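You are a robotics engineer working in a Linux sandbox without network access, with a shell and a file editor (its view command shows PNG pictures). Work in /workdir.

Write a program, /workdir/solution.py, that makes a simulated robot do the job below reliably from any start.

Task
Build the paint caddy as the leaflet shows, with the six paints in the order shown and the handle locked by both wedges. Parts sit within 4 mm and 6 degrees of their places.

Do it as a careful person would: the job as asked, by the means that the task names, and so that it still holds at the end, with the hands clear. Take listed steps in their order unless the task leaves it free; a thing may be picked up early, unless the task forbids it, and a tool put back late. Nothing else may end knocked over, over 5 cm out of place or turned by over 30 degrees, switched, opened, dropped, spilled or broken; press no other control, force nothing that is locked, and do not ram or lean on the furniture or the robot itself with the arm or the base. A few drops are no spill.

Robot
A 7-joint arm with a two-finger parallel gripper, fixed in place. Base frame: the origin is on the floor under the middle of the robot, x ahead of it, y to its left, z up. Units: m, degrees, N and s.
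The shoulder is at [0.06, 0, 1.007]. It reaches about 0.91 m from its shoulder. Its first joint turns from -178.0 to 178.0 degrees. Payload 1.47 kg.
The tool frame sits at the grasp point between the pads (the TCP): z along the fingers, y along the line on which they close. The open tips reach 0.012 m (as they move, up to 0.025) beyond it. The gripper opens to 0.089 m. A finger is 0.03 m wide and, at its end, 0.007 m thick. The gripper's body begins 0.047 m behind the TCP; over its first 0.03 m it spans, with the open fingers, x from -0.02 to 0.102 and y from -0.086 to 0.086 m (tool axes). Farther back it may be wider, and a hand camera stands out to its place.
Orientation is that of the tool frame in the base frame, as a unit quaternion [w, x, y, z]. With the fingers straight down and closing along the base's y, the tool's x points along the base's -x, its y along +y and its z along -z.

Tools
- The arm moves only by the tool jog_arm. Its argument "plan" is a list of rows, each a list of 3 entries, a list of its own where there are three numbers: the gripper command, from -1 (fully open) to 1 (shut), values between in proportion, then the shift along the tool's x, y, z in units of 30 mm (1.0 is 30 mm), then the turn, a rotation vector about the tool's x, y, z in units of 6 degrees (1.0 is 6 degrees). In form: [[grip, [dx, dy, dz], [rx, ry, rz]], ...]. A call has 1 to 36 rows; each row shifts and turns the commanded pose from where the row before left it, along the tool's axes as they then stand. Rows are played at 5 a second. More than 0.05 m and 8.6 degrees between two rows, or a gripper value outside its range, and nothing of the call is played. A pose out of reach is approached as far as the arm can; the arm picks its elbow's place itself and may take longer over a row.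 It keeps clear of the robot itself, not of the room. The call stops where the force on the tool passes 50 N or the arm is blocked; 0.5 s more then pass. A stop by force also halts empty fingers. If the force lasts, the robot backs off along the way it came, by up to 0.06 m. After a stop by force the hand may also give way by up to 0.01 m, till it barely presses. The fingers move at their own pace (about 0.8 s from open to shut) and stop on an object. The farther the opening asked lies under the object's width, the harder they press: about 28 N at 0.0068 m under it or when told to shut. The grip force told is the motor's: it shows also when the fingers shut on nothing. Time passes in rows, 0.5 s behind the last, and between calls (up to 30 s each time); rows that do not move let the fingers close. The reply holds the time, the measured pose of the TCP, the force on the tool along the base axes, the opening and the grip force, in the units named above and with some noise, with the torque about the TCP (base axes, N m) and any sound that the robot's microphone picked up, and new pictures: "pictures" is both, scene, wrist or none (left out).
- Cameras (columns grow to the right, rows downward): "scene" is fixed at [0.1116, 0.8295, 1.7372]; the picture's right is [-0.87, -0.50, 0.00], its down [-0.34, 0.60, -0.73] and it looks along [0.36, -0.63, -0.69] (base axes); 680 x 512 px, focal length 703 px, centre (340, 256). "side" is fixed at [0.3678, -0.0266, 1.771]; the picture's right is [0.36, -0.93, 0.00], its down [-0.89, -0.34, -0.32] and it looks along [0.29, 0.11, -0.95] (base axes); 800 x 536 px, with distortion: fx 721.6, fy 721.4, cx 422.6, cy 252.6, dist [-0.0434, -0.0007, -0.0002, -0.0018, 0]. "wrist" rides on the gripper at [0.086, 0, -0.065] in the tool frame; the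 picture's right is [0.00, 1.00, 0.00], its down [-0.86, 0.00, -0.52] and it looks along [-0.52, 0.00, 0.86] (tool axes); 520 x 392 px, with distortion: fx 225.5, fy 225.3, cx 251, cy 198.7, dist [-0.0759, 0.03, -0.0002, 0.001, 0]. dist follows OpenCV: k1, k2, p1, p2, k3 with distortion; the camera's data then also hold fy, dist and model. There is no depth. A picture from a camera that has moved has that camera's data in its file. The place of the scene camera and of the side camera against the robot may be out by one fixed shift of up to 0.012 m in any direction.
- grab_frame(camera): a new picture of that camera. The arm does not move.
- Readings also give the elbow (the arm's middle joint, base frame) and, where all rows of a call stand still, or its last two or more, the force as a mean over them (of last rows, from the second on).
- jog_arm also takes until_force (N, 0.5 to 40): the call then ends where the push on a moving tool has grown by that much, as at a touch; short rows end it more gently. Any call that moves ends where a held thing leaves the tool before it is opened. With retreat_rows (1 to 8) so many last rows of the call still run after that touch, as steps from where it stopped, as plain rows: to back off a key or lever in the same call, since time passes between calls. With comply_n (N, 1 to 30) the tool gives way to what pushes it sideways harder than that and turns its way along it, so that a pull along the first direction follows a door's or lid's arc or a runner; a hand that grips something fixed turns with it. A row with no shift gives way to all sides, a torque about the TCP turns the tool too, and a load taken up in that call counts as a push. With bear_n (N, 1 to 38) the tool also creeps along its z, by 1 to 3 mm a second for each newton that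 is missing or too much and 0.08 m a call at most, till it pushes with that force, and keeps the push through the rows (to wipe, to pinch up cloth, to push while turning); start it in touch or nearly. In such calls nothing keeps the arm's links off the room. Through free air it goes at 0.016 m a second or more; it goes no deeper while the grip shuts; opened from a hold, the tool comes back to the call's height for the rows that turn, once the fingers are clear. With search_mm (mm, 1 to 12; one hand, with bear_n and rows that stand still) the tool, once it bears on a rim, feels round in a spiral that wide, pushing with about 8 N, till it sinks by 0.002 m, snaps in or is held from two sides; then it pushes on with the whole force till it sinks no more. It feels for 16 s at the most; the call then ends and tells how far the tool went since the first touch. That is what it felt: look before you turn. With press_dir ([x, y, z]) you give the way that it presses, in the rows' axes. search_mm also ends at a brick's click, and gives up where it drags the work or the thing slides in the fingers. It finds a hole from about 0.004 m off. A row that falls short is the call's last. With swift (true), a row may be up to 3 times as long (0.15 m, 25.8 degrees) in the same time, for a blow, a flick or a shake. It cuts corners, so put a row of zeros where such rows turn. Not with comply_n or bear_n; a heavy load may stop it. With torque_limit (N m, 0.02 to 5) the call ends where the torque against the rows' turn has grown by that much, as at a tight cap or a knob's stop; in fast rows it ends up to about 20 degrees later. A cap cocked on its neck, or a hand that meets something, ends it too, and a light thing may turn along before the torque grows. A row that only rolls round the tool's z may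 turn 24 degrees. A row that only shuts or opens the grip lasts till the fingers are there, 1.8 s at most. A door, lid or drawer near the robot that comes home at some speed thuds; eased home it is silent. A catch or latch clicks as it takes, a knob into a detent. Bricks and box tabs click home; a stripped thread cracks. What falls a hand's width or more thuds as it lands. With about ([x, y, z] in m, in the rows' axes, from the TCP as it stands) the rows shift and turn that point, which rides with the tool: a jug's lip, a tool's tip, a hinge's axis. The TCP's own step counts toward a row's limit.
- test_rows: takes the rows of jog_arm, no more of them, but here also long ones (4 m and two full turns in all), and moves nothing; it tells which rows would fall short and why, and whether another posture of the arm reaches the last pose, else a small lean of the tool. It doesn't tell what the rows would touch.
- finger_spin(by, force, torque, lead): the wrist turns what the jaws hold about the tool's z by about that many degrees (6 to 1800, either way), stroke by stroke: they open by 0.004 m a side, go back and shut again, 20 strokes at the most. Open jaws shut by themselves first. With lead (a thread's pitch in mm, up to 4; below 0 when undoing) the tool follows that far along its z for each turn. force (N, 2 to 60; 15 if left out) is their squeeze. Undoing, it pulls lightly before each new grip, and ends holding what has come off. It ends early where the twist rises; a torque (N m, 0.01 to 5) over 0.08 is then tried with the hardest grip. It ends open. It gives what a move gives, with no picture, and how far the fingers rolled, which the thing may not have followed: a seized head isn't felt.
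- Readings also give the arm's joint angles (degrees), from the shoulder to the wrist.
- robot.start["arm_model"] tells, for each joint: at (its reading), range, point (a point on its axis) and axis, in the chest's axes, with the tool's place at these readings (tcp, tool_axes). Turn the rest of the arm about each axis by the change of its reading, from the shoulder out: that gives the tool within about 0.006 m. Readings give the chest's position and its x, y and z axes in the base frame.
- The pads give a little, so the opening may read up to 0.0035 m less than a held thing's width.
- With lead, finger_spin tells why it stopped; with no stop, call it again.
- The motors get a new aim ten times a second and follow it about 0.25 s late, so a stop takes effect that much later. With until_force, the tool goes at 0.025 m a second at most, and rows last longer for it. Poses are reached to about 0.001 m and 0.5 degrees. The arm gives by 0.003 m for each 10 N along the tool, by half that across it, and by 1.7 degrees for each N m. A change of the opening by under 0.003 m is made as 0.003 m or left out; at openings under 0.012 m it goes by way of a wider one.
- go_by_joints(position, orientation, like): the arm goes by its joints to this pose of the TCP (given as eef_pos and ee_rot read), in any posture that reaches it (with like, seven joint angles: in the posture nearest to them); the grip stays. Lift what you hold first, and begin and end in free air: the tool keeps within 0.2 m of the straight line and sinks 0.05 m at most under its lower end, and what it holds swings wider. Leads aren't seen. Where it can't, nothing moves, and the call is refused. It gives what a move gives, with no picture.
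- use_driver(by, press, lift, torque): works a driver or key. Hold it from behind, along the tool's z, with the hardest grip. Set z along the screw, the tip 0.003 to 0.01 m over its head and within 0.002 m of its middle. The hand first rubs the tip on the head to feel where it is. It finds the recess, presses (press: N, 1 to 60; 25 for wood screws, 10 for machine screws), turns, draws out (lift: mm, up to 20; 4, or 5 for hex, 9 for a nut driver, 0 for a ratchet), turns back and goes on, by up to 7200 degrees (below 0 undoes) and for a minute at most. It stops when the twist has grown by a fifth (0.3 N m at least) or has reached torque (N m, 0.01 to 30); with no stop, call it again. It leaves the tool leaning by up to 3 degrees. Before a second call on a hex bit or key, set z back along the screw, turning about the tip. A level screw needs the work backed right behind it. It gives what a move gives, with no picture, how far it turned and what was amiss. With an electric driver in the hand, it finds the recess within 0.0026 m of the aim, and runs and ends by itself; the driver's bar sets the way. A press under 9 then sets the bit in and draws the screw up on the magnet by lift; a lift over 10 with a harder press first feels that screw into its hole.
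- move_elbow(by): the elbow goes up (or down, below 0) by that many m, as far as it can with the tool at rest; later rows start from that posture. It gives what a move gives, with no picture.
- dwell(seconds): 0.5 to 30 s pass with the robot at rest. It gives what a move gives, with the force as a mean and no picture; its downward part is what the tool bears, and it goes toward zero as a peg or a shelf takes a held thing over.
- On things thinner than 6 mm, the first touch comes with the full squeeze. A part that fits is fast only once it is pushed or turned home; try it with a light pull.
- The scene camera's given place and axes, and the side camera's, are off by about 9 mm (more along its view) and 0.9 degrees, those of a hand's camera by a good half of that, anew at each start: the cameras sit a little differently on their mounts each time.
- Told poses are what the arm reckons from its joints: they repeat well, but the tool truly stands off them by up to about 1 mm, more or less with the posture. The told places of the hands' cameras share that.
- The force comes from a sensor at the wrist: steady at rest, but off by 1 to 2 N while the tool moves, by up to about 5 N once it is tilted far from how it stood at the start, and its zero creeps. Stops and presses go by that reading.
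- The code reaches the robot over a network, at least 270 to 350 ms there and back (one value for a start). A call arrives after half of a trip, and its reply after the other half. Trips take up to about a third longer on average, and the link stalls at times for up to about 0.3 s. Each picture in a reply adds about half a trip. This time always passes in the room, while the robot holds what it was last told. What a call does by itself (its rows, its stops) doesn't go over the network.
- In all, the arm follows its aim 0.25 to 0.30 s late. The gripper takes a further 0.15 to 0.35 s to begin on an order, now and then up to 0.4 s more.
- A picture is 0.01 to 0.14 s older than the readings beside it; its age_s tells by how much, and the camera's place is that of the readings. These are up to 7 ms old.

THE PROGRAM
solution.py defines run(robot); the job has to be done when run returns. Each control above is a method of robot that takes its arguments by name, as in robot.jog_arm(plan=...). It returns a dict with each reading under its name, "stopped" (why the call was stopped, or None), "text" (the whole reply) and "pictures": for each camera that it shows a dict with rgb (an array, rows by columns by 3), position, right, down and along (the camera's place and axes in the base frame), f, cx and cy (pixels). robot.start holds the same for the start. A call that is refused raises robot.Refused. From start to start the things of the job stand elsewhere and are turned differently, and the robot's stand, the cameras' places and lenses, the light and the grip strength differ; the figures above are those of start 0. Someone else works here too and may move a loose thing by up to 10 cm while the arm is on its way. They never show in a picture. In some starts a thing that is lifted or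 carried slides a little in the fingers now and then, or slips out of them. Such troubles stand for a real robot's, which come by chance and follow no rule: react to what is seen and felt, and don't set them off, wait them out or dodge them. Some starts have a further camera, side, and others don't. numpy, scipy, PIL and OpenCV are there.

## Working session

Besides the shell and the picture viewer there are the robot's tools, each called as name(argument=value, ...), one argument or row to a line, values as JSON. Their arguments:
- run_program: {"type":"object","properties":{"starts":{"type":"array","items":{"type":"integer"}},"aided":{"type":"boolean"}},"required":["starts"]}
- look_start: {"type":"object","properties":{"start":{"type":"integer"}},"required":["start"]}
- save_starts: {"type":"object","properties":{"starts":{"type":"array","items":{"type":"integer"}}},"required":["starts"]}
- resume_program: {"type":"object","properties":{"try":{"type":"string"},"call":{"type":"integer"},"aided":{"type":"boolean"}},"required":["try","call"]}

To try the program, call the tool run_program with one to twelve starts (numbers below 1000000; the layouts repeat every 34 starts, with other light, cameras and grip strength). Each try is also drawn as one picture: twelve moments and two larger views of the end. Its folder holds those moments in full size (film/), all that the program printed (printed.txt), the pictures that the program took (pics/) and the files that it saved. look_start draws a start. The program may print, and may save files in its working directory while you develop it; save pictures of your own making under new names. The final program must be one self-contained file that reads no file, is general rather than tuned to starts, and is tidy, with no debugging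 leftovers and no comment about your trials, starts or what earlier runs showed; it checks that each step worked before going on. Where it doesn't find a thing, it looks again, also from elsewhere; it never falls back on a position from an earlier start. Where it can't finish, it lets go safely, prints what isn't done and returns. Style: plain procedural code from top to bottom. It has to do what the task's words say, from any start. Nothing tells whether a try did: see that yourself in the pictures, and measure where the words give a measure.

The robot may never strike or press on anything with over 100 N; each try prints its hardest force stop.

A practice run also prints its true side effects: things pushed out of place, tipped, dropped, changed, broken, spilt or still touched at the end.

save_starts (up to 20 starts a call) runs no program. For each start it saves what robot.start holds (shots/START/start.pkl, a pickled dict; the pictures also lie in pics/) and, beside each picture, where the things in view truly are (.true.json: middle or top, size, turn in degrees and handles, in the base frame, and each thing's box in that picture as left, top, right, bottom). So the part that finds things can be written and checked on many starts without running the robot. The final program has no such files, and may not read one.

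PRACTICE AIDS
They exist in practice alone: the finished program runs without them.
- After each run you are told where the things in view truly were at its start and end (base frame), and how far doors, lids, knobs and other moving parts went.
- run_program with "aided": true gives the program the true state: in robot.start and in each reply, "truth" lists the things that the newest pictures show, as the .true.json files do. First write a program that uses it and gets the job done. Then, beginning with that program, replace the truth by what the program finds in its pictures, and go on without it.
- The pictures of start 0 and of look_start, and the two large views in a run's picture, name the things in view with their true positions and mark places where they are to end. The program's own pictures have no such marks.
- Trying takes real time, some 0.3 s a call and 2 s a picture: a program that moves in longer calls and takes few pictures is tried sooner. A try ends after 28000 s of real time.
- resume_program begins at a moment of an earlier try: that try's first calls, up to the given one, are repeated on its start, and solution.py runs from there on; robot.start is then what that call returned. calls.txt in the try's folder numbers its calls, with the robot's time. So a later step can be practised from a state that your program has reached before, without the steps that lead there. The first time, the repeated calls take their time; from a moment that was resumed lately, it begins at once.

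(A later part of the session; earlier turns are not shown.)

```bash
cd /workdir && cat src/c_route.py src/d_find.py
```

```text
# ---------------------------------------------------------------- keeping clear

CELL, REACH_OF_MAP = 1.5, 400    # the height map's cell, and half its width in cells


def cells_of(points):
    return tuple(np.clip(np.round(points[:, :2] / CELL).astype(int) + REACH_OF_MAP,
                         0, 2 * REACH_OF_MAP).T)


def relief(skip=None, margin=1):
    """A map of the heights over the board, with every thing widened by `margin` cells."""
    heights = np.full((2 * REACH_OF_MAP + 1,) * 2, -9, np.float32)
    skins = [apply(inv(board.pose) @ thing.pose, thing.shape.skin) for thing in THINGS
             if thing is not skip and thing.pose is not None and thing.hold is None and not thing.lost]
    for skin in skins + [LEAFLET]:
        np.maximum.at(heights, cells_of(skin), skin[:, 2])
    return cv2.dilate(heights, np.ones((2 * margin + 1,) * 2, np.uint8))


def clearances(heights, place, skin):
    """How high each point of a body at that pose is over the height map."""
    points = apply(inv(board.pose) @ place, skin)
    return points[:, 2] - heights[cells_of(points)]


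def headroom(heights, place, skin):
    return clearances(heights, place, skin).min()


@cache
def hand_skin(gap, rim=0.0):
    boxes = hand_boxes(gap, rim)
    return np.vstack([skin_of(boxes[:4], 4), skin_of(boxes[4:], 8)])


def can_pose(tool):
    """Whether the arm can put the hand like this, with its wrist joints short of their ends."""
    lean = slant(-tool[:3, 2])
    return (lean < 82 and reaches(tool) and reaches(pose(z=20) @ tool)
            and abs(attitude(tool)[2] - bearing(tool)) < 165 - lean / 2)


def lowest_flight(heights, xs, ys, underside):
    """For a body whose origin is over the grid of xs and ys: the least height that clears the map."""
    step = xs[1] - xs[0]
    shifts = np.round(underside[:, :2] / step).astype(int)
    margin = np.abs(shifts).max()
    low = np.full((2 * margin + 1,) * 2, np.inf)
    np.minimum.at(low, tuple((shifts + margin).T), underside[:, 2])
    wide = [line[0] + step * np.arange(-margin, len(line) + margin) for line in (xs, ys)]
    grid = np.stack(np.meshgrid(*wide, indexing='ij'), axis=-1)
    ground = heights[cells_of(grid.reshape(-1, 2))].reshape(grid.shape[:2])
    flight = np.full((len(xs), len(ys)), -np.inf)
    for i, j in np.argwhere(low < 190):
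        np.maximum(flight, ground[i:i + len(xs), j:j + len(ys)] - low[i, j], out=flight)
    return flight


def cheapest_path(flight, toll, first, last):
    """Through a stack of grids, one for each attitude of the hand. Gives the nodes' indices."""
    number = np.arange(flight.size).reshape(flight.shape)
    whole, head, tail = slice(None), slice(None, -1), slice(1, None)
    links = [((whole, head, whole), (whole, tail, whole), 3), ((whole, whole, head), (whole, whole, tail), 3),
             ((whole, head, head), (whole, tail, tail), 4.2), ((whole, head, tail), (whole, tail, head), 4.2),
             ((head, whole, whole), (tail, whole, whole), 9)]
    costs = [length * (toll[a] + toll[b]) + 4 * abs(flight[a] - flight[b]) for a, b, length in links]
    ends = [np.concatenate([number[link[k]].ravel() for link in links]) for k in (0, 1)]
    graph = coo_matrix((np.concatenate([cost.ravel() for cost in costs]), ends), (flight.size,) * 2)
    onward = dijkstra(graph, directed=False, indices=number[last], return_predecessors=True)[1]
    path = [number[first]]
    while path[-1] != number[last]:
        path.append(onward[path[-1]])
    return np.unravel_index(path, flight.shape)


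def low_way(thing, goal, clearance):
    """Poses that take the held thing to over the goal by a way that keeps it low and over the board,
    so that a fall does the least harm."""
    hold = thing.hold @ pose(*thing.shape.middle)
    tools = arm.aim, goal @ inv(thing.hold)
    begin, end = (apply(inv(board.pose), (tool @ hold)[:3, 3]) for tool in tools)
    ends = [attitude(tool) for tool in tools]
    turns = []
    for rx, ry, side in np.linspace(*ends, 2 + int(norm(ends[1] - ends[0]) / 12)):
        turn = inv(board.pose) @ pose(rx=rx, ry=ry) @ hand(side=side) @ hold
        turns.append(pose(*-turn[:3, 3]) @ turn)
    xs, ys = (end[k] + 3 * np.arange((min(begin[k], end[k]) - end[k]) // 3 - 45,
                                     (max(begin[k], end[k]) - end[k]) // 3 + more)
              for k, more in ((0, 20), (1, 45)))
    heights = relief(margin=2).clip(0)
    flight = np.array([lowest_flight(heights, xs, ys, np.vstack([
        apply(turn, thing.shape.skin - thing.shape.middle) - [0, 0, clearance],
        apply(turn @ inv(hold), hand_skin(round(arm.gap), 3)) - [0, 0, 5]])) for turn in turns])
    nodes = [(k, np.abs(xs - point[0]).argmin(), np.abs(ys - point[1]).argmin())
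             for k, point in ((0, begin), (len(turns) - 1, end))]
    # Where it begins and ends, the thing may well be closer to something than the map's margin.
    for (k, i, j), point in zip(nodes, (begin, end)):
        near = flight[k, i - 2:i + 3, j - 2:j + 3]
        near[:] = np.minimum(near, max(near.min(), point[2]))
    berth = np.array([cv2.dilate(layer, np.ones((7, 7), np.uint8)) for layer in flight])
    toll = 1 + (flight + berth / 2 - 1.5 * flight.min(axis=(1, 2), keepdims=True)) / 20
    # The rims of the board and the strip behind the caddy are bad places for a fall.
    toll += (np.abs(xs + 20) - 85).clip(0)[:, None] / 6 + (np.abs(ys) - 345).clip(0) / 6
    k, i, j = cheapest_path(flight, toll, *nodes)
    z = maximum_filter1d(flight[k, i, j], 5)
    z[-3:] = np.maximum(z[-3:], end[2])
    places = [pose(begin[0], begin[1], z[0]) @ turns[0]] + [
        pose(xs[i[n]], ys[j[n]], z[n]) @ turns[k[n]] for n in [*range(2, len(z) - 1, 2), -1]]
    return [board.pose @ place @ pose(*-thing.shape.middle) for place in places]


# ---------------------------------------------------------------- finding a thing that lies anyhow

def clues(view, colour, cast):
    """Numbers for each pixel: nine whose quadratic form tells how well a direction in space fits
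    the edge there, the edge's strength, whether the pixel has that colour, and a one."""
    image = cv2.GaussianBlur(view.image, (0, 0), 1.0)
    down, right = np.gradient(image, axis=(0, 1))
    v, u = np.indices(image.shape[:2])
    x, y = ((np.dstack([u, v]) - view.centre) / view.focal).transpose(2, 0, 1)[..., None]
    normal = np.stack([right, down, -right * x - down * y], axis=-1) @ camera(view)[:3, :3].T
    tensor = (normal.swapaxes(2, 3) @ normal).reshape(*u.shape, 9)
    strength = tensor[..., ::4].sum(axis=2, keepdims=True)
    edge = np.dstack([strength * np.eye(3).ravel() - 4 * tensor, strength]) / (strength + 60)
    return np.dstack([edge, tinted(view.image, colour, cast), np.ones(u.shape)]).astype(np.float32)


def evidence(thing, views, ticks):
    """The views' clues, averaged for each cell of a grid in the free space over the board."""
    grid = np.stack(np.meshgrid(*ticks, indexing='ij'), axis=-1)
    points = grid.reshape(-1, 3)
    clear = points[:, 2] - relief()[cells_of(points)]
    free = np.flatnonzero((clear > 1.5) & (clear < max(np.ptp(thing.shape.skin) + 10, 125)))
    coarse = grid[::3, ::3, ::3]
    parent = tuple(np.array(np.unravel_index(free, grid.shape[:3])) // 3)
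    places = apply(board.pose, points[free])
    total = np.zeros((len(points), 12), np.float32)
    # The wood of the parts is only a little yellower than that of the board.
    shade = colour_of(board, views) if thing.colour == 'wood' else None
    cast = 0 if shade is None else shade[0] - 36
    for view in views:
        seen = in_sight(view, apply(board.pose, coarse.reshape(-1, 3) + [0, 0, 7]))
        seen = seen.reshape(coarse.shape[:3])[parent]
        u, v = np.round(pixels(view, apply(inv(camera(view)), places[seen]))).astype(int).T
        height, width = view.image.shape[:2]
        total[free[seen]] += clues(view, thing.colour, cast)[v.clip(0, height - 1), u.clip(0, width - 1)]
    total /= np.maximum(total[:, 11:], 3)
    return points, total


def likely_poses(thing, views, x, y, count=12):
    """The poses near a place on the board that suit the evidence best, found by random search."""
    random = np.random.default_rng(len(thing.views))
    ticks = [np.arange(x - 180, x + 180, 3), np.arange(y - 180, y + 180, 3), np.arange(-6, 200, 3)]
    sizes = [len(line) for line in ticks]
    points, field = evidence(thing, views, ticks)
    edges = edges_from(thing.shape, np.array([0, 200, 200]))
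    edges = edges[random.permutation(len(edges))] - np.r_[thing.shape.middle, 0, 0, 0]
    face = random.permutation(thing.shape.face)[:12] - thing.shape.middle

    def field_at(turns, shifts, own):
        cells = np.round((own @ turns.swapaxes(1, 2) + shifts[:, None] - points[0]) / 3).astype(int)
        return field[np.ravel_multi_index(cells.transpose(2, 0, 1), sizes, mode='clip')]

    def score(turns, shifts, few):
        along = edges[:few, 3:] @ turns.swapaxes(1, 2)
        square = (along[..., :, None] * along[..., None, :]).reshape(len(turns), -1, 9)
        agreement = (field_at(turns, shifts, edges[:few, :3])[..., :9] * square).sum(axis=2)
        tint = field_at(turns, shifts, face)[..., 10].mean(axis=1)
        return (agreement.clip(0) ** 2).mean(axis=1) * (tint + (0.3 if thing.colour == 'wood' else 0.1))

    def frames(directions):
        side = np.cross(directions, random.normal(size=directions.shape))
        side /= norm(side, axis=1, keepdims=True)
        return np.stack([directions, side, np.cross(directions, side)], axis=-1)

    # Each guess lays one of the shape's edges along an edge on which the views agree.
    strong = np.flatnonzero(field[:, 9] > 0.3)
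    if not len(strong):
        return []
    values, vectors = np.linalg.eigh(field[strong, :9].reshape(-1, 3, 3).astype(float))
    weight = values[:, 2].clip(1e-3) ** 5 * (field[strong, 10] + 0.1)
    guesses = []
    for _ in range(8):
        cell = random.choice(len(strong), 10000, p=weight / weight.sum())
        edge = random.choice(edges, 10000)
        along = vectors[cell, :, 2] * random.choice([-1, 1], (10000, 1))
        turns = frames(along) @ frames(edge[:, 3:]).swapaxes(1, 2)
        shifts = points[strong[cell]] - (turns @ edge[:, :3, None])[..., 0]
        best = np.argsort(-score(turns, shifts, 40))[:60]
        guesses.append((turns[best], shifts[best]))
    turns, shifts = (np.concatenate(items) for items in zip(*guesses))
    scores, extent = score(turns, shifts, 100), np.ptp(thing.shape.skin, axis=0)
    for size in np.geomspace(12, 1, 150):
        spin = random.normal(size=shifts.shape) * size * 2 / (extent.sum() - extent)
        step = random.normal(size=shifts.shape) * size * extent / extent.max()
        moved = (turns @ Rotation.from_rotvec(spin * random.random(shifts.shape) ** 2).as_matrix(),
                 shifts + (turns @ step[..., None])[..., 0] * random.random((len(turns), 1)) ** 2
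                 + random.normal(size=shifts.shape) * 0.7)
        new = score(*moved, 100)
        better = new > scores
        turns[better], shifts[better], scores[better] = moved[0][better], moved[1][better], new[better]
    found = []
    for k in np.argsort(-scores):
        place = pose(*shifts[k])
        place[:3, :3] = turns[k]
        place = board.pose @ place @ pose(*-thing.shape.middle)
        if all(apart(other @ twin, place) > 14 for other in found for twin in thing.shape.twins):
            found.append(place)
        if len(found) == count:
            break
    return found


def spot(thing, views, x, y, least):
    """Looks in the views for a lost thing near a place on the board. Tells whether it is found."""
    last, heights, found = thing.pose, relief(), []
    guesses = likely_poses(thing, views, x, y)
    thing.lost = False
    for thing.pose in guesses:
        fit([thing], views, FALLEN, (4, 3, 3, 2, 1.5, 1.5))
        if is_seen(thing, views, least) and headroom(heights, thing.pose, thing.shape.skin) < 6:
            shown = sum(len(visible_edges(view, thing)) for view in views)
            found.append((support(thing, views) * shown ** 0.3, thing.pose))
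    thing.pose = max(found, key=lambda pair: pair[0])[1] if found else last
    thing.lost, thing.views = not found, views
    return bool(found)


def settle(thing):
    """Tells which way up a thing that was spotted lies, and whether it stands level."""
    twins = thing.shape.twins
    if thing.shape is PANEL and thing.colour == 'pink':
        probe, place, shown = thing.pose, thing.pose, -1
        thing.shape = HEART
        for thing.pose in (probe, probe @ twins[-1]):
            if support(thing, thing.views) > shown:
                place, shown = thing.pose, support(thing, thing.views)
        thing.shape, thing.pose, twins = PANEL, place, twins[:1]
    thing.pose = max((thing.pose @ twin for twin in twins), key=lambda place: place[2, 2] + place[2, 0] / 9)
    height = between(board.pose, thing.pose)[2]
    ground = height - headroom(relief(thing, 0), thing.pose, thing.shape.skin)
    rests = [0, thing.seat[2, 3], ground] if thing.rack is None else [0, thing.rack[2, 3], thing.seat[2, 3], ground]
    rests = sorted((rest for rest in rests if abs(rest - height) < 2.5), key=lambda rest: abs(rest - height))
    thing.height = rests[0] if rests and slant(thing.pose[:3, 2]) < 3 else None
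    if thing.height is not None:
        measure(thing, thing.views)


# ---------------------------------------------------------------- looking about

def overhead(tool):
    """The tool pose, at a height at which the whole hand clears everything."""
    lowest = apply(tool, hand_skin(round(arm.gap)))[:, 2].min()
    return within_reach(pose(z=board.pose[2, 3] + 228 - lowest) @ tool)


def way_up(tool):
    """Two poses that lead from this one to high over it. A hand that leans far rights itself on the way."""
    top = overhead(tool if slant(-tool[:3, 2]) < 40 else hand(*tool[:3, 3], attitude(tool)[2]))
    heights = relief()
    for height in range(0, 200, 20):
        raised = within_reach(pose(z=min(height, overhead(tool)[2, 3] - tool[2, 3])) @ tool)
        if all(headroom(heights, passed, hand_skin(88)) > 25 for passed in stations(raised, top, 20)):
            break
    return raised, top


def rise():
    """Backs off and goes up until the hand clears everything."""
    if overhead(arm.aim)[2, 3] > arm.aim[2, 3] + 15:
        move(within_reach(arm.aim @ pose(z=-35)), step=8)
        travel(*way_up(arm.aim))


def look_from(x, y, side, lean, height=250):
    """A view from over this place on the board, with the hand leaning toward the camera's side."""
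    swing_to(within_reach(board.pose @ hand(x, y, height, side) @ pose(ry=lean)))
    return look()


def look_round(x, y):
    """Views of a place on the board from all sides and from above."""
    views = [look_from(min(x - 30, 60), y, 0, 28)]
    for side in (-135, -65, 0, 65, 135):
        out = 65 * np.exp(1j * np.radians(side))
        views.append(look_from(min(x + out.real, 90), y + out.imag, side, 5))
    return views


def is_seen(thing, views, least=0.55):
    return support(thing, views) > least and has_its_colour(thing, views)


def find(thing, views, least=0.55):
    """Looks in the views for a thing close to where it was. Tells whether it is found."""
    last = thing.pose
    if thing.height is None:    # it has just been spotted; the fingers will tell if it is gone
        fit([thing], thing.views + 2 * views, FALLEN)
        return True
    measure(thing, views)
    near, score = thing.pose, support(thing, views)
    if score < 0.8:
        turns = (0,) if thing.shape is PAINT else (-2, 0, 2)
        thing.pose = candidates(thing.shape, views, last, 8, turns, 0.7, lowest=5)[0][1]
        measure(thing, views)
        if support(thing, views) < max(score + 0.15, 0.5):
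            thing.pose = near
    return is_seen(thing, views, least)


def follow_board(views):
    """If the board has been moved, finds it again and moves all that is on it along."""
    before = board.pose
    fit([board], views, (5, 5, 0.7, 1e-3, 1e-3, 1), (6, 4, 3, 2, 1.5))
    if support(board, views) < 0.5:
        board.pose = candidates(BOARD, views, before, 130, range(-40, 41, 2), 3, lowest=5)[0][1]
        fit([board], views, (20, 20, 0.1, 1e-3, 1e-3, 3), (10, 7, 5, 3, 2, 1.5))
        if support(board, views) < 0.65:
            board.pose = before
    for thing in THINGS[1:]:
        if thing.pose is not None:
            thing.pose = board.pose @ inv(before) @ thing.pose


def whereabouts(thing):
    """The x and y of the thing's middle on the board."""
    return apply(inv(board.pose) @ thing.pose, thing.shape.middle)[:2]


def check_neighbours(thing, views):
    """Finds the loose parts again that a thing has knocked as it fell."""
    for other in STEPS:
        if other is thing or other.done or other.lost:
            continue
        if norm(whereabouts(other) - whereabouts(thing)) < 200 and support(other, views) < 0.5:
            other.lost = True
            if spot(other, views, *whereabouts(other), 0.63):
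                settle(other)
            other.lost = False


def search(thing):
    """Looks for a lost thing: first round where it was last, then all over the board."""
    rise()
    set_gap(88)
    x, y = whereabouts(thing)
    for x, y, least in ((x, y, 0.63), (x + 25, y - 25, 0.58), (-20, -280, 0.63), (-20, 0, 0.63),
                        (-20, 280, 0.63), (x - 25, y + 25, 0.45)):
        views = look_round(x, y)
        follow_board(views)
        refit(views)
        if spot(thing, views, x, y, least):
            settle(thing)
            check_neighbours(thing, views)
            return
    raise Trouble('it is not to be seen')


def refit(views):
    """Measures the caddy afresh, as it can slide in its jig. The deck, once on, shows that best."""
    before = base.pose
    if deck.done:
        find(deck, views)
        base.pose = deck.pose
        measure(base, views, (0.5, 0.5, 0.3, 1e-3, 1e-3, 0.15))
    else:
        find(base, views)
    for thing in STEPS:
        if thing.done and thing is not deck:
            thing.pose = base.pose @ inv(before) @ thing.pose
    if handle.done:
        carried = handle.pose
        measure(handle, views, (0.5, 2, 0.4, 1e-3, 1e-3, 0.2))
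        if support(handle, views) < 0.45:
            handle.pose = carried


def find_kit():
    """Finds the work board with its racks from high over the table. Gives the views."""
    travel(within_reach(pose(z=200 + arm.shoulder[2] - arm.aim[2, 3]) @ arm.aim))
    low = SimpleNamespace(edges=KIT.edges[KIT.edges[:, 2] < 65])
    for middle in (50, -250, 350):
        views = []
        for y in (middle - 110, middle + 110):
            swing_to(within_reach(hand(*arm.shoulder + [390, y, 200]) @ pose(ry=30)))
            views.append(look())
        score, guess = max((candidates(low, views, pose(620, middle, z), (260, 320),
                                       range(-20, 21, 2), 4)[0] for z in range(690, 811, 10)),
                           key=lambda candidate: candidate[0])
        if score > 0.4:
            board.pose = guess
            return views
    raise Trouble('the work board is not to be seen')


def survey():
    """Finds all parts, and with them how the camera truly sits on the hand."""
    views = find_kit()
    lens_spread = (6, 6, 6, 0.6, 0.6, 0.6)
    board.shape = KIT
    for place in ((-40, 0, 0, 35, 300), (30, 0, 0, 0), (-20, 60, 90, 0), (-20, 170, 90, 35),
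                  (-20, 220, 90, -20), (-20, -60, -90, 0), (-20, -170, -90, 35),
                  (-20, -220, -90, -20)):
        views.append(look_from(*place))
        fit([board], views, (20, 20, 20, 0.001, 0.001, 3), (10, 7, 5, 3), lens_spread)
    board.shape = BOARD
    for thing in RACKED:
        thing.pose = board.pose @ thing.rack
    fit([board] + RACKED, views, (3, 3, 1, 0.02, 0.02, 1), lens_spread=lens_spread)
    if not is_seen(base, views):
        raise Trouble('the base is not to be seen in its jig')
    bottles = []
    for _, guess in candidates(PAINT, views, board.pose, (260, 480), cell=1.5, count=8):
        bottle = part('bottle', PAINT, None)
        bottle.pose = guess
        fit([bottle], views)
        if support(bottle, views) > 0.55:
            bottles.append((bottle.pose, colour_of(bottle, views)[0]))
    gaps = np.array([[hue_gap(hue, paint.colour) for _, hue in bottles] for paint in paints])
    for row, column in zip(*linear_sum_assignment(gaps)):
        if gaps[row, column] < 40:
            paints[row].pose = bottles[column][0]
    for thing in STEPS:
        if thing.pose is None:
            thing.pose, thing.lost = board.pose.copy(), True
        elif not is_seen(thing, views, 0.45):
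            thing.lost = True
```

```bash
cd /workdir && cat src/e_take.py; cat dev.py dv.py ed.py inj.sh mk.py lg.sh
```

```text
# ---------------------------------------------------------------- grasps

def grasp(tool, width, opening, cost=0.0, slack=pose()):
    """tool: the hand's pose on the part. slack: how the part gives way as the fingers shut."""
    return SimpleNamespace(tool=tool, width=width, opening=opening, cost=cost, slack=slack)


def fits(heights, tool, way):
    """Whether the hand can stand there, open and shut, without touching the height map."""
    return can_pose(tool) and all(headroom(heights, tool, hand_skin(round(gap))) > 0.4
                                  for gap in (way.opening, way.width))


def strikes(thing, tool):
    """How often the hand has been sent to about this pose in vain."""
    return sum(np.abs((tool - old)[:3] * [100, 100, 100, 1]).max() < 25 for old in thing.tried)


def way_in():
    """The base's frame, turned so that the handle comes in along y from the side nearer the robot."""
    return base.pose @ pose(rz=0 if board.pose[1, 3] > arm.shoulder[1] else 180)


def in_window(along, pitch=0.0, yaw=0.0):
    """The handle's pose with its axis through the first window and its middle so far beyond it."""
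    return way_in() @ pose(0, -90.5, 157, rx=pitch, rz=-yaw) @ pose(0, along, -6)


def usual_grasp(thing, place):
    """The grasp with which a part that stands at this place is put in. It lets the hand and its
    camera pass the posts, and leans as far as the arm's reach needs."""
    if thing.shape is PANEL:
        return grasp(hand(0, 0 if thing.seat[0, 3] else -23, 44, 90), 6, 26)
    if thing.shape is PAINT:
        return grasp(hand(z=104, side=-90 * np.sign(thing.seat[1, 3])), 25.5, 46)
    for lean in range(25):
        if thing.shape is DECK:      # in two holes, across the corner
            tool = about((0, 27, 3), ry=-lean) @ hand(0, 27, 15 + max(lean - 3, 0) * 0.6, 41)
            way, farthest = grasp(tool, 49, 66), pose(z=20) @ place
        elif thing.shape is HANDLE:  # behind the middle, so that it goes in until it balances
            tool = pose(0, -25 - lean / 3, 6, rx=-lean) @ hand(z=12 + lean / 4, side=-90)
            way, farthest = grasp(tool, 18, 36), pose(z=20) @ in_window(-135)
        else:                        # by the faces of the head
            tool = pose(z=39.5 + lean / 4, ry=-lean) @ hand(z=25)
            way, farthest = grasp(tool, 6, 24), base.pose @ thing.seat @ pose(z=55)
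        if reaches(farthest @ tool):
            break
    return way


def equal_poses(thing, place):
    """The poses in which the part is as good as in this one. The hearts have to stay upright."""
    return [place @ twin for twin in thing.shape.twins if thing.colour != 'pink' or twin[2, 2] > 0]


def ready_pose(thing, place, heights):
    """Of the poses equal to this one, the best for the usual grasp; None if the hand cannot."""
    wanted = way_in() if thing is handle else base.pose
    for same in sorted(equal_poses(thing, place), key=lambda same: norm(between(wanted, same)[3:])):
        way = usual_grasp(thing, same)
        if same[2, 2] > 0 and strikes(thing, same @ way.tool) < 3 and fits(heights, same @ way.tool, way):
            return same
    return None


def grasps_at(frame, width, depths, leans, opening=None):
    """Grasps across the frame's y from its z side, with the pads reaching `depth` past its origin."""
    ways = []
    for depth, lean, side in product(depths, leans, (0, 180)):
        angle = np.radians(lean)
        tips = frame @ pose(-11 * np.sin(2 * angle), 0, 15.5 * abs(np.sin(angle)) - depth, ry=lean)
        ways.append(grasp(tips @ hand(z=fingertip(width), side=side), width, opening or width + 16,
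                          abs(frame[1, 3]) / 3 + abs(lean) / 5 + 100 / depth))
    return ways


def other_grasps(form):
    """The grasps by which a part can be picked up when it lies anyhow."""
    ways, sideways = [], pose(ry=90) @ pose(rz=90)
    if form is PANEL:
        for y in (0, 25, 50, 68, 84):
            ways += grasps_at(pose(3, y, 25.1) @ sideways, 50, (3.5, 5, 9), (-20, 0, 20), 64)
            for way, tip in product(grasps_at(pose(0, y, 50.2, rz=90), 6, (10, 16, 22), range(-45, 46, 15)),
                                    range(-24, 25, 4)):
                ways.append(grasp(way.tool, 6, 22 + 1.6 * abs(tip), way.cost + 4 * abs(tip),
                                  about((0, 0, 3), ry=tip)))
    elif form is DECK:
        for x, y, turn, width in ((0, 27, 41, 49), (0, 27, -41, 49), (23.5, 27, 0, 31.4),
                                  (0, 0, 90, 24.4), (0, 54, 90, 24.4)):    # in two holes
            for depth, leans in ((5, (0,)), (11, (-12, -6, 0, 6, 12))):
                ways += grasps_at(pose(x, y, 6, rz=turn), width, (depth,), leans, width + 15)
        for edge in ([pose(55, y, 3) @ sideways for y in (0, 27, 75)]
                     + [pose(x, y, 3, rx=-90) for x, y in ((0, 85.5), (39, 95))]):
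            ways += grasps_at(edge, 6, (12, 20), range(-60, 61, 15))
    elif form is PAINT:
        ways += grasps_at(pose(z=100), 25.5, (10, 19), (0, 20, 40))
        for z, width in ((14, 34), (35, 34), (55, 34), (88, 25.5)):
            ways += grasps_at(pose(z=z, ry=90), width, (7, 13), range(-60, 46, 15), width + 13)
    elif form is HANDLE:
        for y in (0, 25, 50, 75):
            ways += grasps_at(pose(0, y, 12, rz=90), 18, (7, 10.5, 15), (-25, 0, 25))
            ways += grasps_at(pose(9, y, 6) @ sideways, 12, (10, 15), (-25, 0, 25))
    else:
        for turn in range(0, 151, 15):
            ways += grasps_at(pose(z=42, ry=turn) @ pose(z=11), 6, (13, 17), (0,))
        ways += grasps_at(pose(0, 3, 42, rx=-90) @ pose(rz=90), 22, (3.5, 4.8, 9), range(-60, 61, 15))
    return [grasp(twin @ way.tool, way.width, way.opening, way.cost, twin @ way.slack @ inv(twin))
            for way in ways for twin in form.twins]


# ---------------------------------------------------------------- taking, carrying, putting down

# Sideways steps, in mm, for the tries at an opening.
TRIES = 0.7 * np.array([(0, 0), (0, 0), (1, 0), (-1, 0), (0, 1), (0, -1), (1, 1), (-1, -1),
                        (1, -1), (-1, 1), (2, 0), (-2, 0), (0, 2), (0, -2)])


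def come_down(tool, gap):
    """Brings the hand to a pose just over the work, with the fingers so far open."""
    raised, top = way_up(tool)
    rise()
    swing_to(top)
    set_gap(gap)
    travel(raised, tool)


def take(thing, way):
    """Brings the hand round a thing, checking by eye twice, and shuts it."""
    def tool(back=0):
        return within_reach(thing.pose @ way.slack @ way.tool @ pose(z=-back))

    thing.tried.append(tool())
    come_down(tool(70), way.opening)
    thing.lost = not find(thing, [look()])
    if thing.lost:
        raise Trouble('it is not where it was')
    travel(tool(40))
    thing.lost = not move(tool(), step=3, until_force=4)
    if thing.lost:
        raise Trouble('the hand does not get round it')
    before = thing.pose
    if not find(thing, [look()], 0.38):
        thing.pose = before
    travel(tool())
    off = between(arm.aim, arm.tool) * [1, 0, 1, 0, 1, 0]
    set_gap(0)
    if not -3 < arm.gap - way.width < (10 if thing.shape is PAINT else 3):    # by cap or shoulder
        set_gap(way.opening)
        thing.lost = True
        raise Trouble('the fingers have missed it')
    thing.hold = inv(arm.aim @ pose(*off)) @ thing.pose @ way.slack
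    arm.held, arm.width, arm.first_hold = thing, arm.gap, thing.hold
    thing.tried.pop()


def let_go(thing, room):
    """Opens the fingers by `room`."""
    leave(thing)
    set_gap(arm.width + room)


def carry(thing, *places, pivot=None, step=10.0, force=7):
    """Moves the held thing through these poses, tipped where the reach needs that, until it meets
    that force. Tells whether it got through."""
    goals = [within_reach(place @ inv(thing.hold), place[:3, 3] if pivot is None else pivot)
             for place in places]
    return move(*goals, step=step, until_force=force)


def lift(thing, height):
    """Draws the held thing straight up."""
    carry(thing, pose(z=height) @ held_at(thing), step=4, force=15)


def carry_low(thing, goal):
    """Takes the held thing to over the goal."""
    places = low_way(thing, goal, 26 if thing.shape is PAINT else 19)
    if not carry(thing, *places):
        lift(thing, 12)
        check_hold(thing, look())
        raise Trouble('it met something on its way')


def check_hold(thing, view):
    """Measures how the thing sits in the fingers. Gives how far it has slid and turned in them."""
    down = -view.tool[2, :3] * [1, 0, 1]
    fit([thing], [view], HELD)
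    best, score = thing.hold, support(thing, [view]) + 0.1
    turns = (0,) if thing.shape is WEDGE else (0, 3, -3, 8, -8, 15, -15, 24, -24)
    for turn, slide in product(turns, range(0, 25, 3)):
        doubt = abs(turn) / 200 + (0 if turn == 0 else 0.2 if thing.shape is PAINT else 0.06)
        if score + doubt < 0.95:
            thing.hold = pose(*slide * down) @ about(PADS[:3, 3], ry=turn) @ arm.first_hold
            fit([thing], [view], TURNED if turn else SLID)
            rating = support(thing, [view]) - doubt
            if rating > max(score, 0.5):
                best, score = thing.hold, rating
    thing.hold = best
    if is_long(thing) and norm((best - arm.first_hold)[:3, 3]) > 3:
        find_ends(thing, [view])
    change = between(PADS, thing.hold @ inv(arm.first_hold) @ PADS)
    return norm(change[:3]), norm(change[3:])


def insist_on_hold(thing, view):
    """Measures the hold. A panel is seen edge on, so after a long slide that is not sure enough."""
    slid, turned = check_hold(thing, view)
    if turned > 5 or (slid > 8 and is_long(thing)):
        raise Trouble('it has moved in the fingers')


def lower_into(thing, seat, mouth, inside):
    """Lowers the thing into the opening whose rim it meets `mouth` mm over its seat, until it is
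    only `inside` mm over it. seat gives that pose from a view. Gives the seat and where the rim is."""
    for dx, dy in TRIES if thing.shape is PANEL else -TRIES[:, ::-1] * np.sign(thing.seat[1, 3] + 1):
        view = look()
        insist_on_hold(thing, view)
        place = seat(view)
        line = place @ pose(dx, dy)
        rim = apply(line, [0, 0, mouth])
        over = line @ pose(z=max(between(line, held_at(thing))[2], mouth + 4))
        if carry(thing, over, line @ pose(z=mouth + 3), pivot=rim, step=2, force=3):
            carry(thing, line @ pose(z=inside), pivot=rim, step=1, force=3)
        height = between(line, held_at(thing))[2]
        if height < inside + 3:
            return place, rim
        lift(thing, max(mouth + 8 - height, 6))
        if height > mouth + 9:
            break
    raise Trouble('it does not go in')


def press_home(thing, place, pivot, force):
    """Lowers the thing until it bears. Where the hand has to tip for its reach, a panel binds
    half way down its grooves; it slides the rest of the way when it is let go."""
    for _ in range(3):
        if carry(thing, place @ pose(z=4), pivot=pivot, step=3, force=force + 4):
            carry(thing, place @ pose(z=-8), pivot=pivot, step=1, force=force)
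        tipped = thing.shape is PANEL and slant(held_at(thing)[:3, 2]) > 1
        if between(place, held_at(thing))[2] < (35 if tipped else 9):
            return
    raise Trouble('it does not go home')


def bare_places(thing, *turns):
    """Poses near the thing in which it would rest, turned like this, on a bare part of the board."""
    heights, skin, places = relief(thing, 6), thing.shape.skin[::7], []
    here = between(board.pose, thing.pose if thing.hold is None else held_at(thing))
    for turn, x, y in product(turns, range(-120, 100, 15), range(-336, 337, 14)):
        place = pose(x, y, -apply(turn, thing.shape.skin[::2])[:, 2].min()) @ turn
        if (np.abs(apply(place, skin)[:, :2]) < (135, 365)).all():
            if headroom(heights, board.pose @ place, skin) > -0.5:
                places.append((np.hypot(x - here[0], y - here[1]) + x / 2, board.pose @ place))
    return [place for _, place in sorted(places, key=lambda pair: pair[0])]


def resting_places(thing):
    """Lists of poses to put a thing down in: first those from which it can be put in as usual,
    then those from which it can be taken in a better way."""
    heights = relief(thing, 3)
    if thing.shape is PANEL or thing.shape is PAINT:
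        places = (place for place in bare_places(thing, pose())
                  if ready_pose(thing, place, heights) is not None)
        yield list(islice(places, 0, 16, 2))
    else:
        yield [board.pose @ thing.rack]
    if thing.shape is PANEL:    # flat on the end walls, where the fingers get round its top edge
        yield [base.pose @ pose(-26, 0, 63, ry=-90)]
        yield [deck.pose @ pose(z=9, rz=turn) @ pose(ry=-90) for turn in (0, 180)]    # more room
        yield bare_places(thing, *(pose(ry=angle) for angle in (-50, -35, 35, 50)))[:60:3]    # to fall flat
    elif thing is deck or thing is handle:    # slanted over its rack, onto which it falls flat
        corner = thing.shape.skin.max(axis=0)
        places = [board.pose @ thing.rack @ about(corner * (x, y, 0), rx=-angle * y, ry=angle * x)
                  for angle in (15, 25, 35, 45) for x, y in ((1, 0), (-1, 0), (0, 1), (0, -1))]
        yield [pose(z=-headroom(relief(thing, 0), place, thing.shape.skin)) @ place for place in places]
    else:    # lying, with room for the hand to come slanted from the top end
        ways = [way for way in other_grasps(thing.shape) if -0.8 < way.tool[2, 2] < -0.6]
        places = bare_places(thing, *(pose(rz=turn) @ pose(rx=90) for turn in range(0, 360, 45)))
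        places = (place for place in places[::3] if any(
            fits(heights, place @ way.tool, way) for way in ways if (place @ way.tool)[2, 2] < -0.7))
        yield list(islice(places, 0, 40, 2))


def plan_putting(thing, ways):
    """The best of these grasps, each with the tool's pose at the start, and a place to go with it.
    None if there is no such pair."""
    for places in resting_places(thing):
        options = []
        for (way, start), place in product(ways, places):
            for same in equal_poses(thing, place):
                end = same @ way.tool
                if end[2, 2] < -0.1 and strikes(thing, end) < 2:
                    turned = slant(start[:3, :3].T @ end[:3, 2]) + slant([0, 0, start[:3, 0] @ end[:3, 0]])
                    cost = (slant(-start[:3, 2]) ** 2 + slant(-end[:3, 2]) ** 2) / 100 + turned / 15
                    cost += way.cost + 50 * strikes(thing, end) + norm(end[:3, 3] - start[:3, 3]) / 15
                    options.append((cost, way, same))
        options.sort(key=lambda option: option[0])
        for heights in (relief(thing, 4), relief(thing, 1)):
            for _, way, place in options[:6000]:
                if fits(heights, place @ way.tool, way):
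                    return way, place
    return None


def put_at(thing, place):
    """Puts the held thing down there. Unless it then stands level, it has to be looked for."""
< truncated lines 307-364 >
...(thing.pose, thing.shape.skin)
    top = skin[norm(skin[:, :2] - middle[:2], axis=1) < 15, 2].max()
    heights, shut = relief(thing, 2), grasp(None, 0, 0)
    leans = [(0, 0)] + [(a * x, a * y) for a in (12, 25) for x, y in ((0, -1), (0, 1), (1, 0), (-1, 0))]
    for (azimuth, step), lean, side in product(roomier_steps(thing), leans, (0, 180, 90, -90)):
        tool = pose(*middle[:2], top, *lean) @ hand(z=fingertip(0), side=azimuth + side)
        stroke = step + rolling(thing, step)
        if all(fits(heights, pose(*stroke * share) @ tool, shut) for share in np.linspace(0, 1, 5)):
            come_down(pose(z=20) @ tool, 0)
            move(pose(z=-10) @ tool, step=1.5, until_force=3)
            move(arm.aim, arm.aim, pose(*stroke) @ arm.aim, step=3, bear_n=4)
            arm.aim = arm.tool
            move(pose(z=20) @ arm.aim, step=2)
            thing.pose = pose(*step) @ thing.pose
            return


def move_neighbour(thing):
    """Puts the nearest standing paint farther from the thing. Tells whether there was one."""
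    def distance(place):
        return norm(place[:2, 3] - apply(thing.pose, thing.shape.middle)[:2])

    for other in sorted(paints, key=lambda paint: distance(paint.pose)):
        if other is thing or other.height != 0 or distance(other.pose) > 115:
            continue
        start, heights = ready_pose(other, other.pose, relief(other)), relief(other, 3)
        places = (ready_pose(other, place, heights) for place in bare_places(other, pose())
                  if distance(place) > 170)
        place = next((place for place in places if place is not None), None)
        if start is not None and place is not None:
            other.pose = start
            take(other, usual_grasp(other, start))
            put_at(other, place)
            return True
    return False


def square_deck():
    """A deck that has fallen with a notch round a post binds on it. Turns it square to the post."""
    place = inv(base.pose) @ held_at(deck)
    across = place[:3, 0] * np.sign(place[0, 0])
    for x, y, z in apply(place, [(0, -90, 3), (0, 90, 3)]):
        if abs(x) < 6 and 75 < abs(y) < 105 and 66 < z < 178 and across[0] > 0.9:
            turn = np.degrees(np.cross(across, [1, 0, 0]))
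            carry(deck, base.pose @ about((x, y, z), *turn) @ place, step=2)
            lift(deck, 185 - z)


def stand_up(thing):
    """Takes a thing by any grasp that the hand has room for, and puts it down in a better pose."""
    maps, with_it, ways = [relief(thing, margin) for margin in (0, 1, 4)], relief(), []
    for wide in other_grasps(thing.shape):
        tool = thing.pose @ wide.slack @ wide.tool
        if tool[2, 2] < -0.1 and strikes(thing, tool) < 2:
            narrow = grasp(wide.tool, wide.width, wide.opening - 7, wide.cost, wide.slack)
            for way, heights, cost in ((wide, maps[2], 0), (wide, maps[1], 25), (narrow, maps[0], 70)):
                if fits(heights, tool, way) and fits(with_it, tool @ pose(z=-45), way):
                    way.cost += cost + 50 * strikes(thing, tool)
                    ways.append((way, tool))
                    break
    plan = plan_putting(thing, sorted(ways, key=lambda pair: pair[0].cost)[:150])
    if plan is None:
        if move_neighbour(thing):
            return
        drag(thing)
        thing.lost = True
        raise Trouble('there is no room to take it')
    way, place = plan
    take(thing, way)
    thing.tried.append(arm.aim)    # if it should lie here again, this grasp was no good
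    if thing is deck:
        square_deck()
    move(within_reach(pose(z=5) @ arm.aim @ pose(z=-10)), step=2, until_force=10)
    put_at(thing, place)



# ======== development wrapper
import pickle, time, traceback, sys
np.set_printoptions(precision=2, suppress=True, linewidth=200)
LOG = []; DV = dict(calls=0, last=None, truth={}, t=0, notes=[], quiet=0); OUT = open('log.txt', 'w')
def _rel(T):
    o = base.pose if base.pose is not None else np.eye(4)
    return between(o, T)
_print = print
def _say(*a): _print('#%d t%.0f' % (DV['calls'], DV['t']), *a, file=OUT, flush=True)
def print(*a): _say('NOTE', *a); DV['notes'].append('#%d ' % DV['calls'] + ' '.join(map(str, a)))
class Spy:
    def __init__(s, r): s.r = r; s.start = r.start; s.Refused = r.Refused
    def __getattr__(s, n):
        f = getattr(s.r, n)
        def g(**k):
            DV['calls'] += 1
            try: r = f(**k)
            except s.Refused as e: DV['calls'] -= 0; _say('  REFUSED', n, str(e)[:200]); raise
            DV['last'] = r; DV['t'] = r.get('time', DV['t'])
            if 'out of reach' in r['text']: _say('  SHORT', r['text'][r['text'].index('out of reach'):][:170].split('\n')[0])
            if 'thud' in r['text']: _say('  SOUND thud')
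            if r.get('stopped') and 'as was asked' not in r['stopped']: _say('  STOPPED', r['stopped'], r['joint angles'])
            return r
        return g
def _mid(t): return apply(held_at(t), t.shape.middle)
def _snap():
    return dict(arm={k: v for k, v in vars(arm).items() if k not in ('robot', 'held')}, held=arm.held and arm.held.name,
                things={t.name: {k: v for k, v in vars(t).items() if k not in ('shape', 'views')} for t in THINGS})
_look, _move, _fit, _inspect, _set_gap, _run, _check_hold, _spot, _settle, _next, _take, _put_at, _carry_low = look, move, fit, inspect, set_gap, run, check_hold, spot, settle, next_step, take, put_at, carry_low
def look():
    v = _look(); v.call = DV['calls']
    truth = DV['last'].get('truth', [])
    LOG.append(dict(call=v.call, tool=v.tool, gap=v.gap, dist=v.dist, focal=v.focal, centre=v.centre, before=pickle.dumps(_snap()), truth=truth))
    if len(LOG) > 1: LOG[-2].setdefault('after', LOG[-1]['before'])
    held = arm.held
    for t in truth:
        c = 1000 * np.array(t['centre']); old = DV['truth'].setdefault(t['name'], [])
        new = not any(norm(c - o) < 2.5 and abs(t['tilt'] - k) < 2 for o, k in old)
        if held and norm(c - _mid(held)) < 25 and held.name.split()[-1] in t['name']:
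            _say('   HELD truth-est', v.tool[:3, :3].T @ (c - _mid(held)), 'yaw', t['yaw'], 'tilt', t['tilt'], 'est', _rel(held_at(held))[3:])
        elif new and len(LOG) > 10 and base.pose is not None: _say('   truth', t['name'], apply(inv(base.pose), c), t['yaw'], t['tilt'])
        if new: old.append((c, t['tilt']))
    return v
def move(*g, **k):
    if LOG: LOG[-1].setdefault('after', pickle.dumps(_snap()))
    ok = _move(*g, **k); r = DV['last']
    if 'until_force' in k or not ok:
        _say('  move', 'ok  ' if ok else 'STOP', _rel(held_at(arm.held) if arm.held else arm.tool @ pose(rx=180)), 'err', between(arm.aim, arm.tool), 'F', r['ft_force'], r['wrist_torque'])
    return ok
def fit(things, views, *a, **k):
    old = [(t.pose, t.hold) for t in things]
    _fit(things, views, *a, **k)
    if not DV['quiet'] and len(things) == 1 and base.pose is not None:
        for t, (p, h) in zip(things, old):
            _say('  fit', t.name, between(p, t.pose), 'sup %.2f' % support(t, views), _rel(t.pose) if t is not base else 'board %.2f' % support(board, views))
def check_hold(t, v):
    h = t.hold; DV['quiet'] += 1
    try: r = _check_hold(t, v)
    finally: DV['quiet'] -= 1
    _say('  hold', between(PADS, t.hold @ inv(h) @ PADS), 'sup %.2f' % support(t, [v]), 'slid %.1f turned %.1f' % r, 'SLID' if r[0] > 3 or r[1] > 2.5 else ''); return r
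def spot(t, views, x, y, least):
    DV['quiet'] += 1; t0 = time.time()
    pickle.dump(dict(name=t.name, calls=[v.call for v in views], x=x, y=y, snap=pickle.dumps(_snap())), open('spot_%d.pkl' % DV['calls'], 'wb'))
    try: r = _spot(t, views, x, y, least)
    finally: DV['quiet'] -= 1
    _say('  SPOT', t.name, r, '%.0fs' % (time.time() - t0), 'sup %.2f' % support(t, views) if r else ''); return r
def settle(t):
    _settle(t); _say('  SETTLED mid', apply(inv(base.pose) @ t.pose, t.shape.middle), 'rot', _rel(t.pose)[3:], 'slant %.0f' % slant(t.pose[:3, 2]), 'height', t.height)
def take(t, w):
    _say('  TAKE', t.name, 'tool', between(np.eye(4), w.tool), 'w', w.width, w.opening, 'slack', between(np.eye(4), w.slack)[4].round(), 'att', attitude(t.pose @ w.slack @ w.tool)); _take(t, w)
_drag = drag
def drag(t): _say('  DRAG', t.name); _drag(t)
def put_at(t, p):
    _say('  PUT', t.name, _rel(p), 'att', attitude(p @ inv(t.hold))); _put_at(t, p)
def carry_low(t, goal):
    todo = INJECT.get(t.name) or INJECT.get(t.name.split()[-1]); DV.setdefault('n', {}); n = DV['n'][t.name] = DV['n'].get(t.name, 0) + 1
    t0 = time.time(); places = low_way(t, goal, 26 if t.shape is PAINT else 19) if todo or ROUTES else None
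    if places: _say('  ROUTE %.0fs' % (time.time() - t0), len(places), ' '.join(str(_rel(p)[[0, 1, 2, 5]].round().astype(int)) for p in places[::max(1, len(places) // 8)] + places[-1:]))
    if todo and n == 1 and RND.random() < todo[0]:
        k = int(RND.uniform(*todo[1:3]) * (len(places) - 3)) + 1
        carry(t, *places[:k]); held, arm.held = arm.held, None; arm.grip = 1 - (arm.width + 5) / 44.4
        kick = pose(0, 0, todo[3] * RND.random(), *RND.normal(size=3) * todo[4]) if len(todo) > 3 else pose()
        if len(todo) > 3: arm.grip = 1.0; carry(t, pose(z=kick[2, 3]) @ places[k]); carry(t, pose(z=kick[2, 3]) @ places[k] @ about(t.shape.middle, *between(pose(), kick)[3:])); arm.grip = 1 - (arm.width + 12) / 44.4; places[k:] = [held_at(t)] * 3
        _say('  INJECT', _rel(held_at(t))); carry(t, *places[k:k + 3]); t.lost = True; leave(t); raise Trouble('injected drop')
    _carry_low(t, goal)
_slide, _second = slide_handle, enter_second_window
def _window(key, lo, hi):
    if key not in DV and RND.random() < INJECT.get(key, 0):
        DV[key] = 1; d = RND.uniform(lo, hi); carry(handle, in_window(d), step=2, force=3); arm.held = None; set_gap(arm.width + 6)
        _say('  INJECT', key, d); handle.lost = True; leave(handle); raise Trouble('injected drop')
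    DV[key] = 1
def slide_handle(*p): _window('window1', -112, -25); _slide(*p)
def enter_second_window(): _window('window2', 10, 55); return _second()
def set_gap(g):
    _set_gap(g)
    if g == 0: _say('  shut', round(arm.gap, 1), DV['last']['grip_force'], DV['last']['ft_force'])
def next_step(t):
    if DV.get('cur') is not t: _say('=====', t.name); DV['cur'] = t; DV['parts'] = DV.get('parts', 0) + 1
    if RESUME and DV['parts'] > RESUME[2] or len(DV['notes']) > MAXN: raise KeyboardInterrupt
    pickle.dump(_snap(), open('state_%d.pkl' % DV['calls'], 'wb')); _say('--- step'); _next(t)
def inspect():
    _say('===== inspect'); _inspect()
def run(robot):
    global RND
    RND = np.random.default_rng(int(np.asarray(robot.start['pictures']['wrist']['rgb']).sum()) if 'wrist' in robot.start.get('pictures', {}) else 0)
    robot = Spy(robot)
    try:
        if RESUME is None: _run(robot)
        else:
            begin(robot); DV['calls'] = RESUME[0]; s = pickle.loads(RESUME[1]); vars(arm).update(s['arm'])
            for t in THINGS:
                vars(t).update({k: v for k, v in s['things'][t.name].items() if k not in ('seat', 'rack')})
                if t.name == s['held']: arm.held = t
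                elif t.height is None and not t.done: t.lost = True
            LOG.extend([{}] * 10)
            build(); withdraw()
    except KeyboardInterrupt: pass
    except Exception: traceback.print_exc(file=OUT); _print(traceback.format_exc()[-700:])
    _say('end', [t.name for t in STEPS if not t.done]); _print('; '.join(DV['notes'])[-500:]); _print('left:', [t.name for t in STEPS if not t.done]); pickle.dump([l for l in LOG if 'call' in l], open('log.pkl', 'wb'))
import pickle,sys,glob,time
exec(''.join(open(f).read() for f in sorted(glob.glob('src/*.py'))))
np.set_printoptions(precision=2,suppress=True,linewidth=170)
def restore(b):
    s=pickle.loads(b)
    if 'arm' in s: vars(arm).update(s['arm'])
    else: arm.lens=s['lens']; arm.aim=arm.tool=s['aim']; arm.shoulder=np.array([60,0,1007.]); arm.gap=30
    arm.held=None
    for t in THINGS:
        vars(t).update({k:v for k,v in s['things'][t.name].items() if k not in('seat','rack')})
        if t.hold is not None: arm.held=t
class Run:
    def __init__(s,r):
        s.r='runs/'+r; s.log=pickle.load(open(s.r+'/log.pkl','rb')); s.f=sorted(glob.glob(s.r+'/pics/*wrist.png'),key=lambda f:int(f.split('/')[-1].split('_')[0]))
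        s.f=s.f[-len(s.log):]; s.calls=[l['call'] for l in s.log]
    def view(s,c,when='after'):
        i=s.calls.index(c); l=s.log[i]; rgb=cv2.imread(s.f[i])[:,:,::-1]
        v=SimpleNamespace(rgb=rgb,image=cv2.GaussianBlur(rgb.astype(np.float32),(0,0),0.6),name=s.r[5:]+' #%d'%c,truth=l.get('truth',[]),**{k:l[k] for k in('tool','gap','dist','focal','centre')})
        if when: restore(l.get(when,l['before']))
        return v
def draw(v,things=None,s=2):
    im=cv2.resize(np.ascontiguousarray(v.rgb),None,fx=s,fy=s,interpolation=cv2.INTER_CUBIC)
    for t in THINGS if things is None else things:
        if t.pose is None or t.lost: continue
        e=visible_edges(v,t)
        for u in pixels(v,apply(inv(camera(v))@pose_in(v,t),e[:,:3])): cv2.circle(im,tuple(np.round(((u+.5)*s-.5)*16).astype(int)),12,(0,0,255) if t.hold is None else (0,255,0),-1,cv2.LINE_AA,4)
    cv2.putText(im,v.name,(4,14),0,0.5,(255,0,0))
    return im
def tile(ims,cols,out='pics/a.png'):
    h=max(i.shape[0] for i in ims);w=max(i.shape[1] for i in ims)
    W=np.zeros((h*((len(ims)+cols-1)//cols),w*cols,3),np.uint8)
    for i,m in enumerate(ims): W[h*(i//cols):h*(i//cols)+m.shape[0],w*(i%cols):w*(i%cols)+m.shape[1]]=m
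    cv2.imwrite(out,W[:,:,::-1])
def sub(f,a,b,n=1):
    f='src/'+f if not f.startswith(('dev','src')) else f
    s=open(f).read()
    assert s.count(a)>=1,(f,a)
    assert n==0 or s.count(a)==n,(f,a,s.count(a))
    open(f,'w').write(s.replace(a,b))
def block(f,start,end,new):
    f='src/'+f if not f.startswith(('dev','src')) else f
    s=open(f).read(); i=s.index(start); j=s.index(end,i) if end else len(s)
    open(f,'w').write(s[:i]+new+s[j:])
#!/bin/bash
INJ="{'side':(0.3,0.03,1),'divider':(0.3,0.03,1),'deck':(0.6,0.03,1),'paint':(0.2,0.03,1),'handle':(0.25,0.03,1),'wedge':(0.35,0.03,1),'window1':0.3,'window2':0.3}" MAXN=22 python mk.py
import sys,glob,os
src=''.join(open(f).read() for f in sorted(glob.glob('src/*.py')))
if len(sys.argv)>1 and sys.argv[1]=='final': open('solution.py','w').write(src); sys.exit()
res='None'
if len(sys.argv)>2: res=repr((int(sys.argv[2]),open(f'runs/{sys.argv[1]}/state_{sys.argv[2]}.pkl','rb').read(),int(sys.argv[3]) if len(sys.argv)>3 else 99))
open('solution.py','w').write(src+open('dev.py').read()+'RESUME='+res+'\nINJECT='+os.environ.get('INJ','{}')+'\nMAXN='+os.environ.get('MAXN','6')+'\nROUTES='+os.environ.get('ROUTES','0')+'\n')
#!/bin/bash
# lg.sh run from to [filter]
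awk -v a=$2 -v b=$3 '{n=substr($1,2)+0; if(n>=a && n<=b) print}' runs/$1/log.txt | sed -E 's/ +/ /g; s/\[ /[/g; s/ \]/]/g' | grep -v "${4:-zzzz}" | cut -c1-175
```

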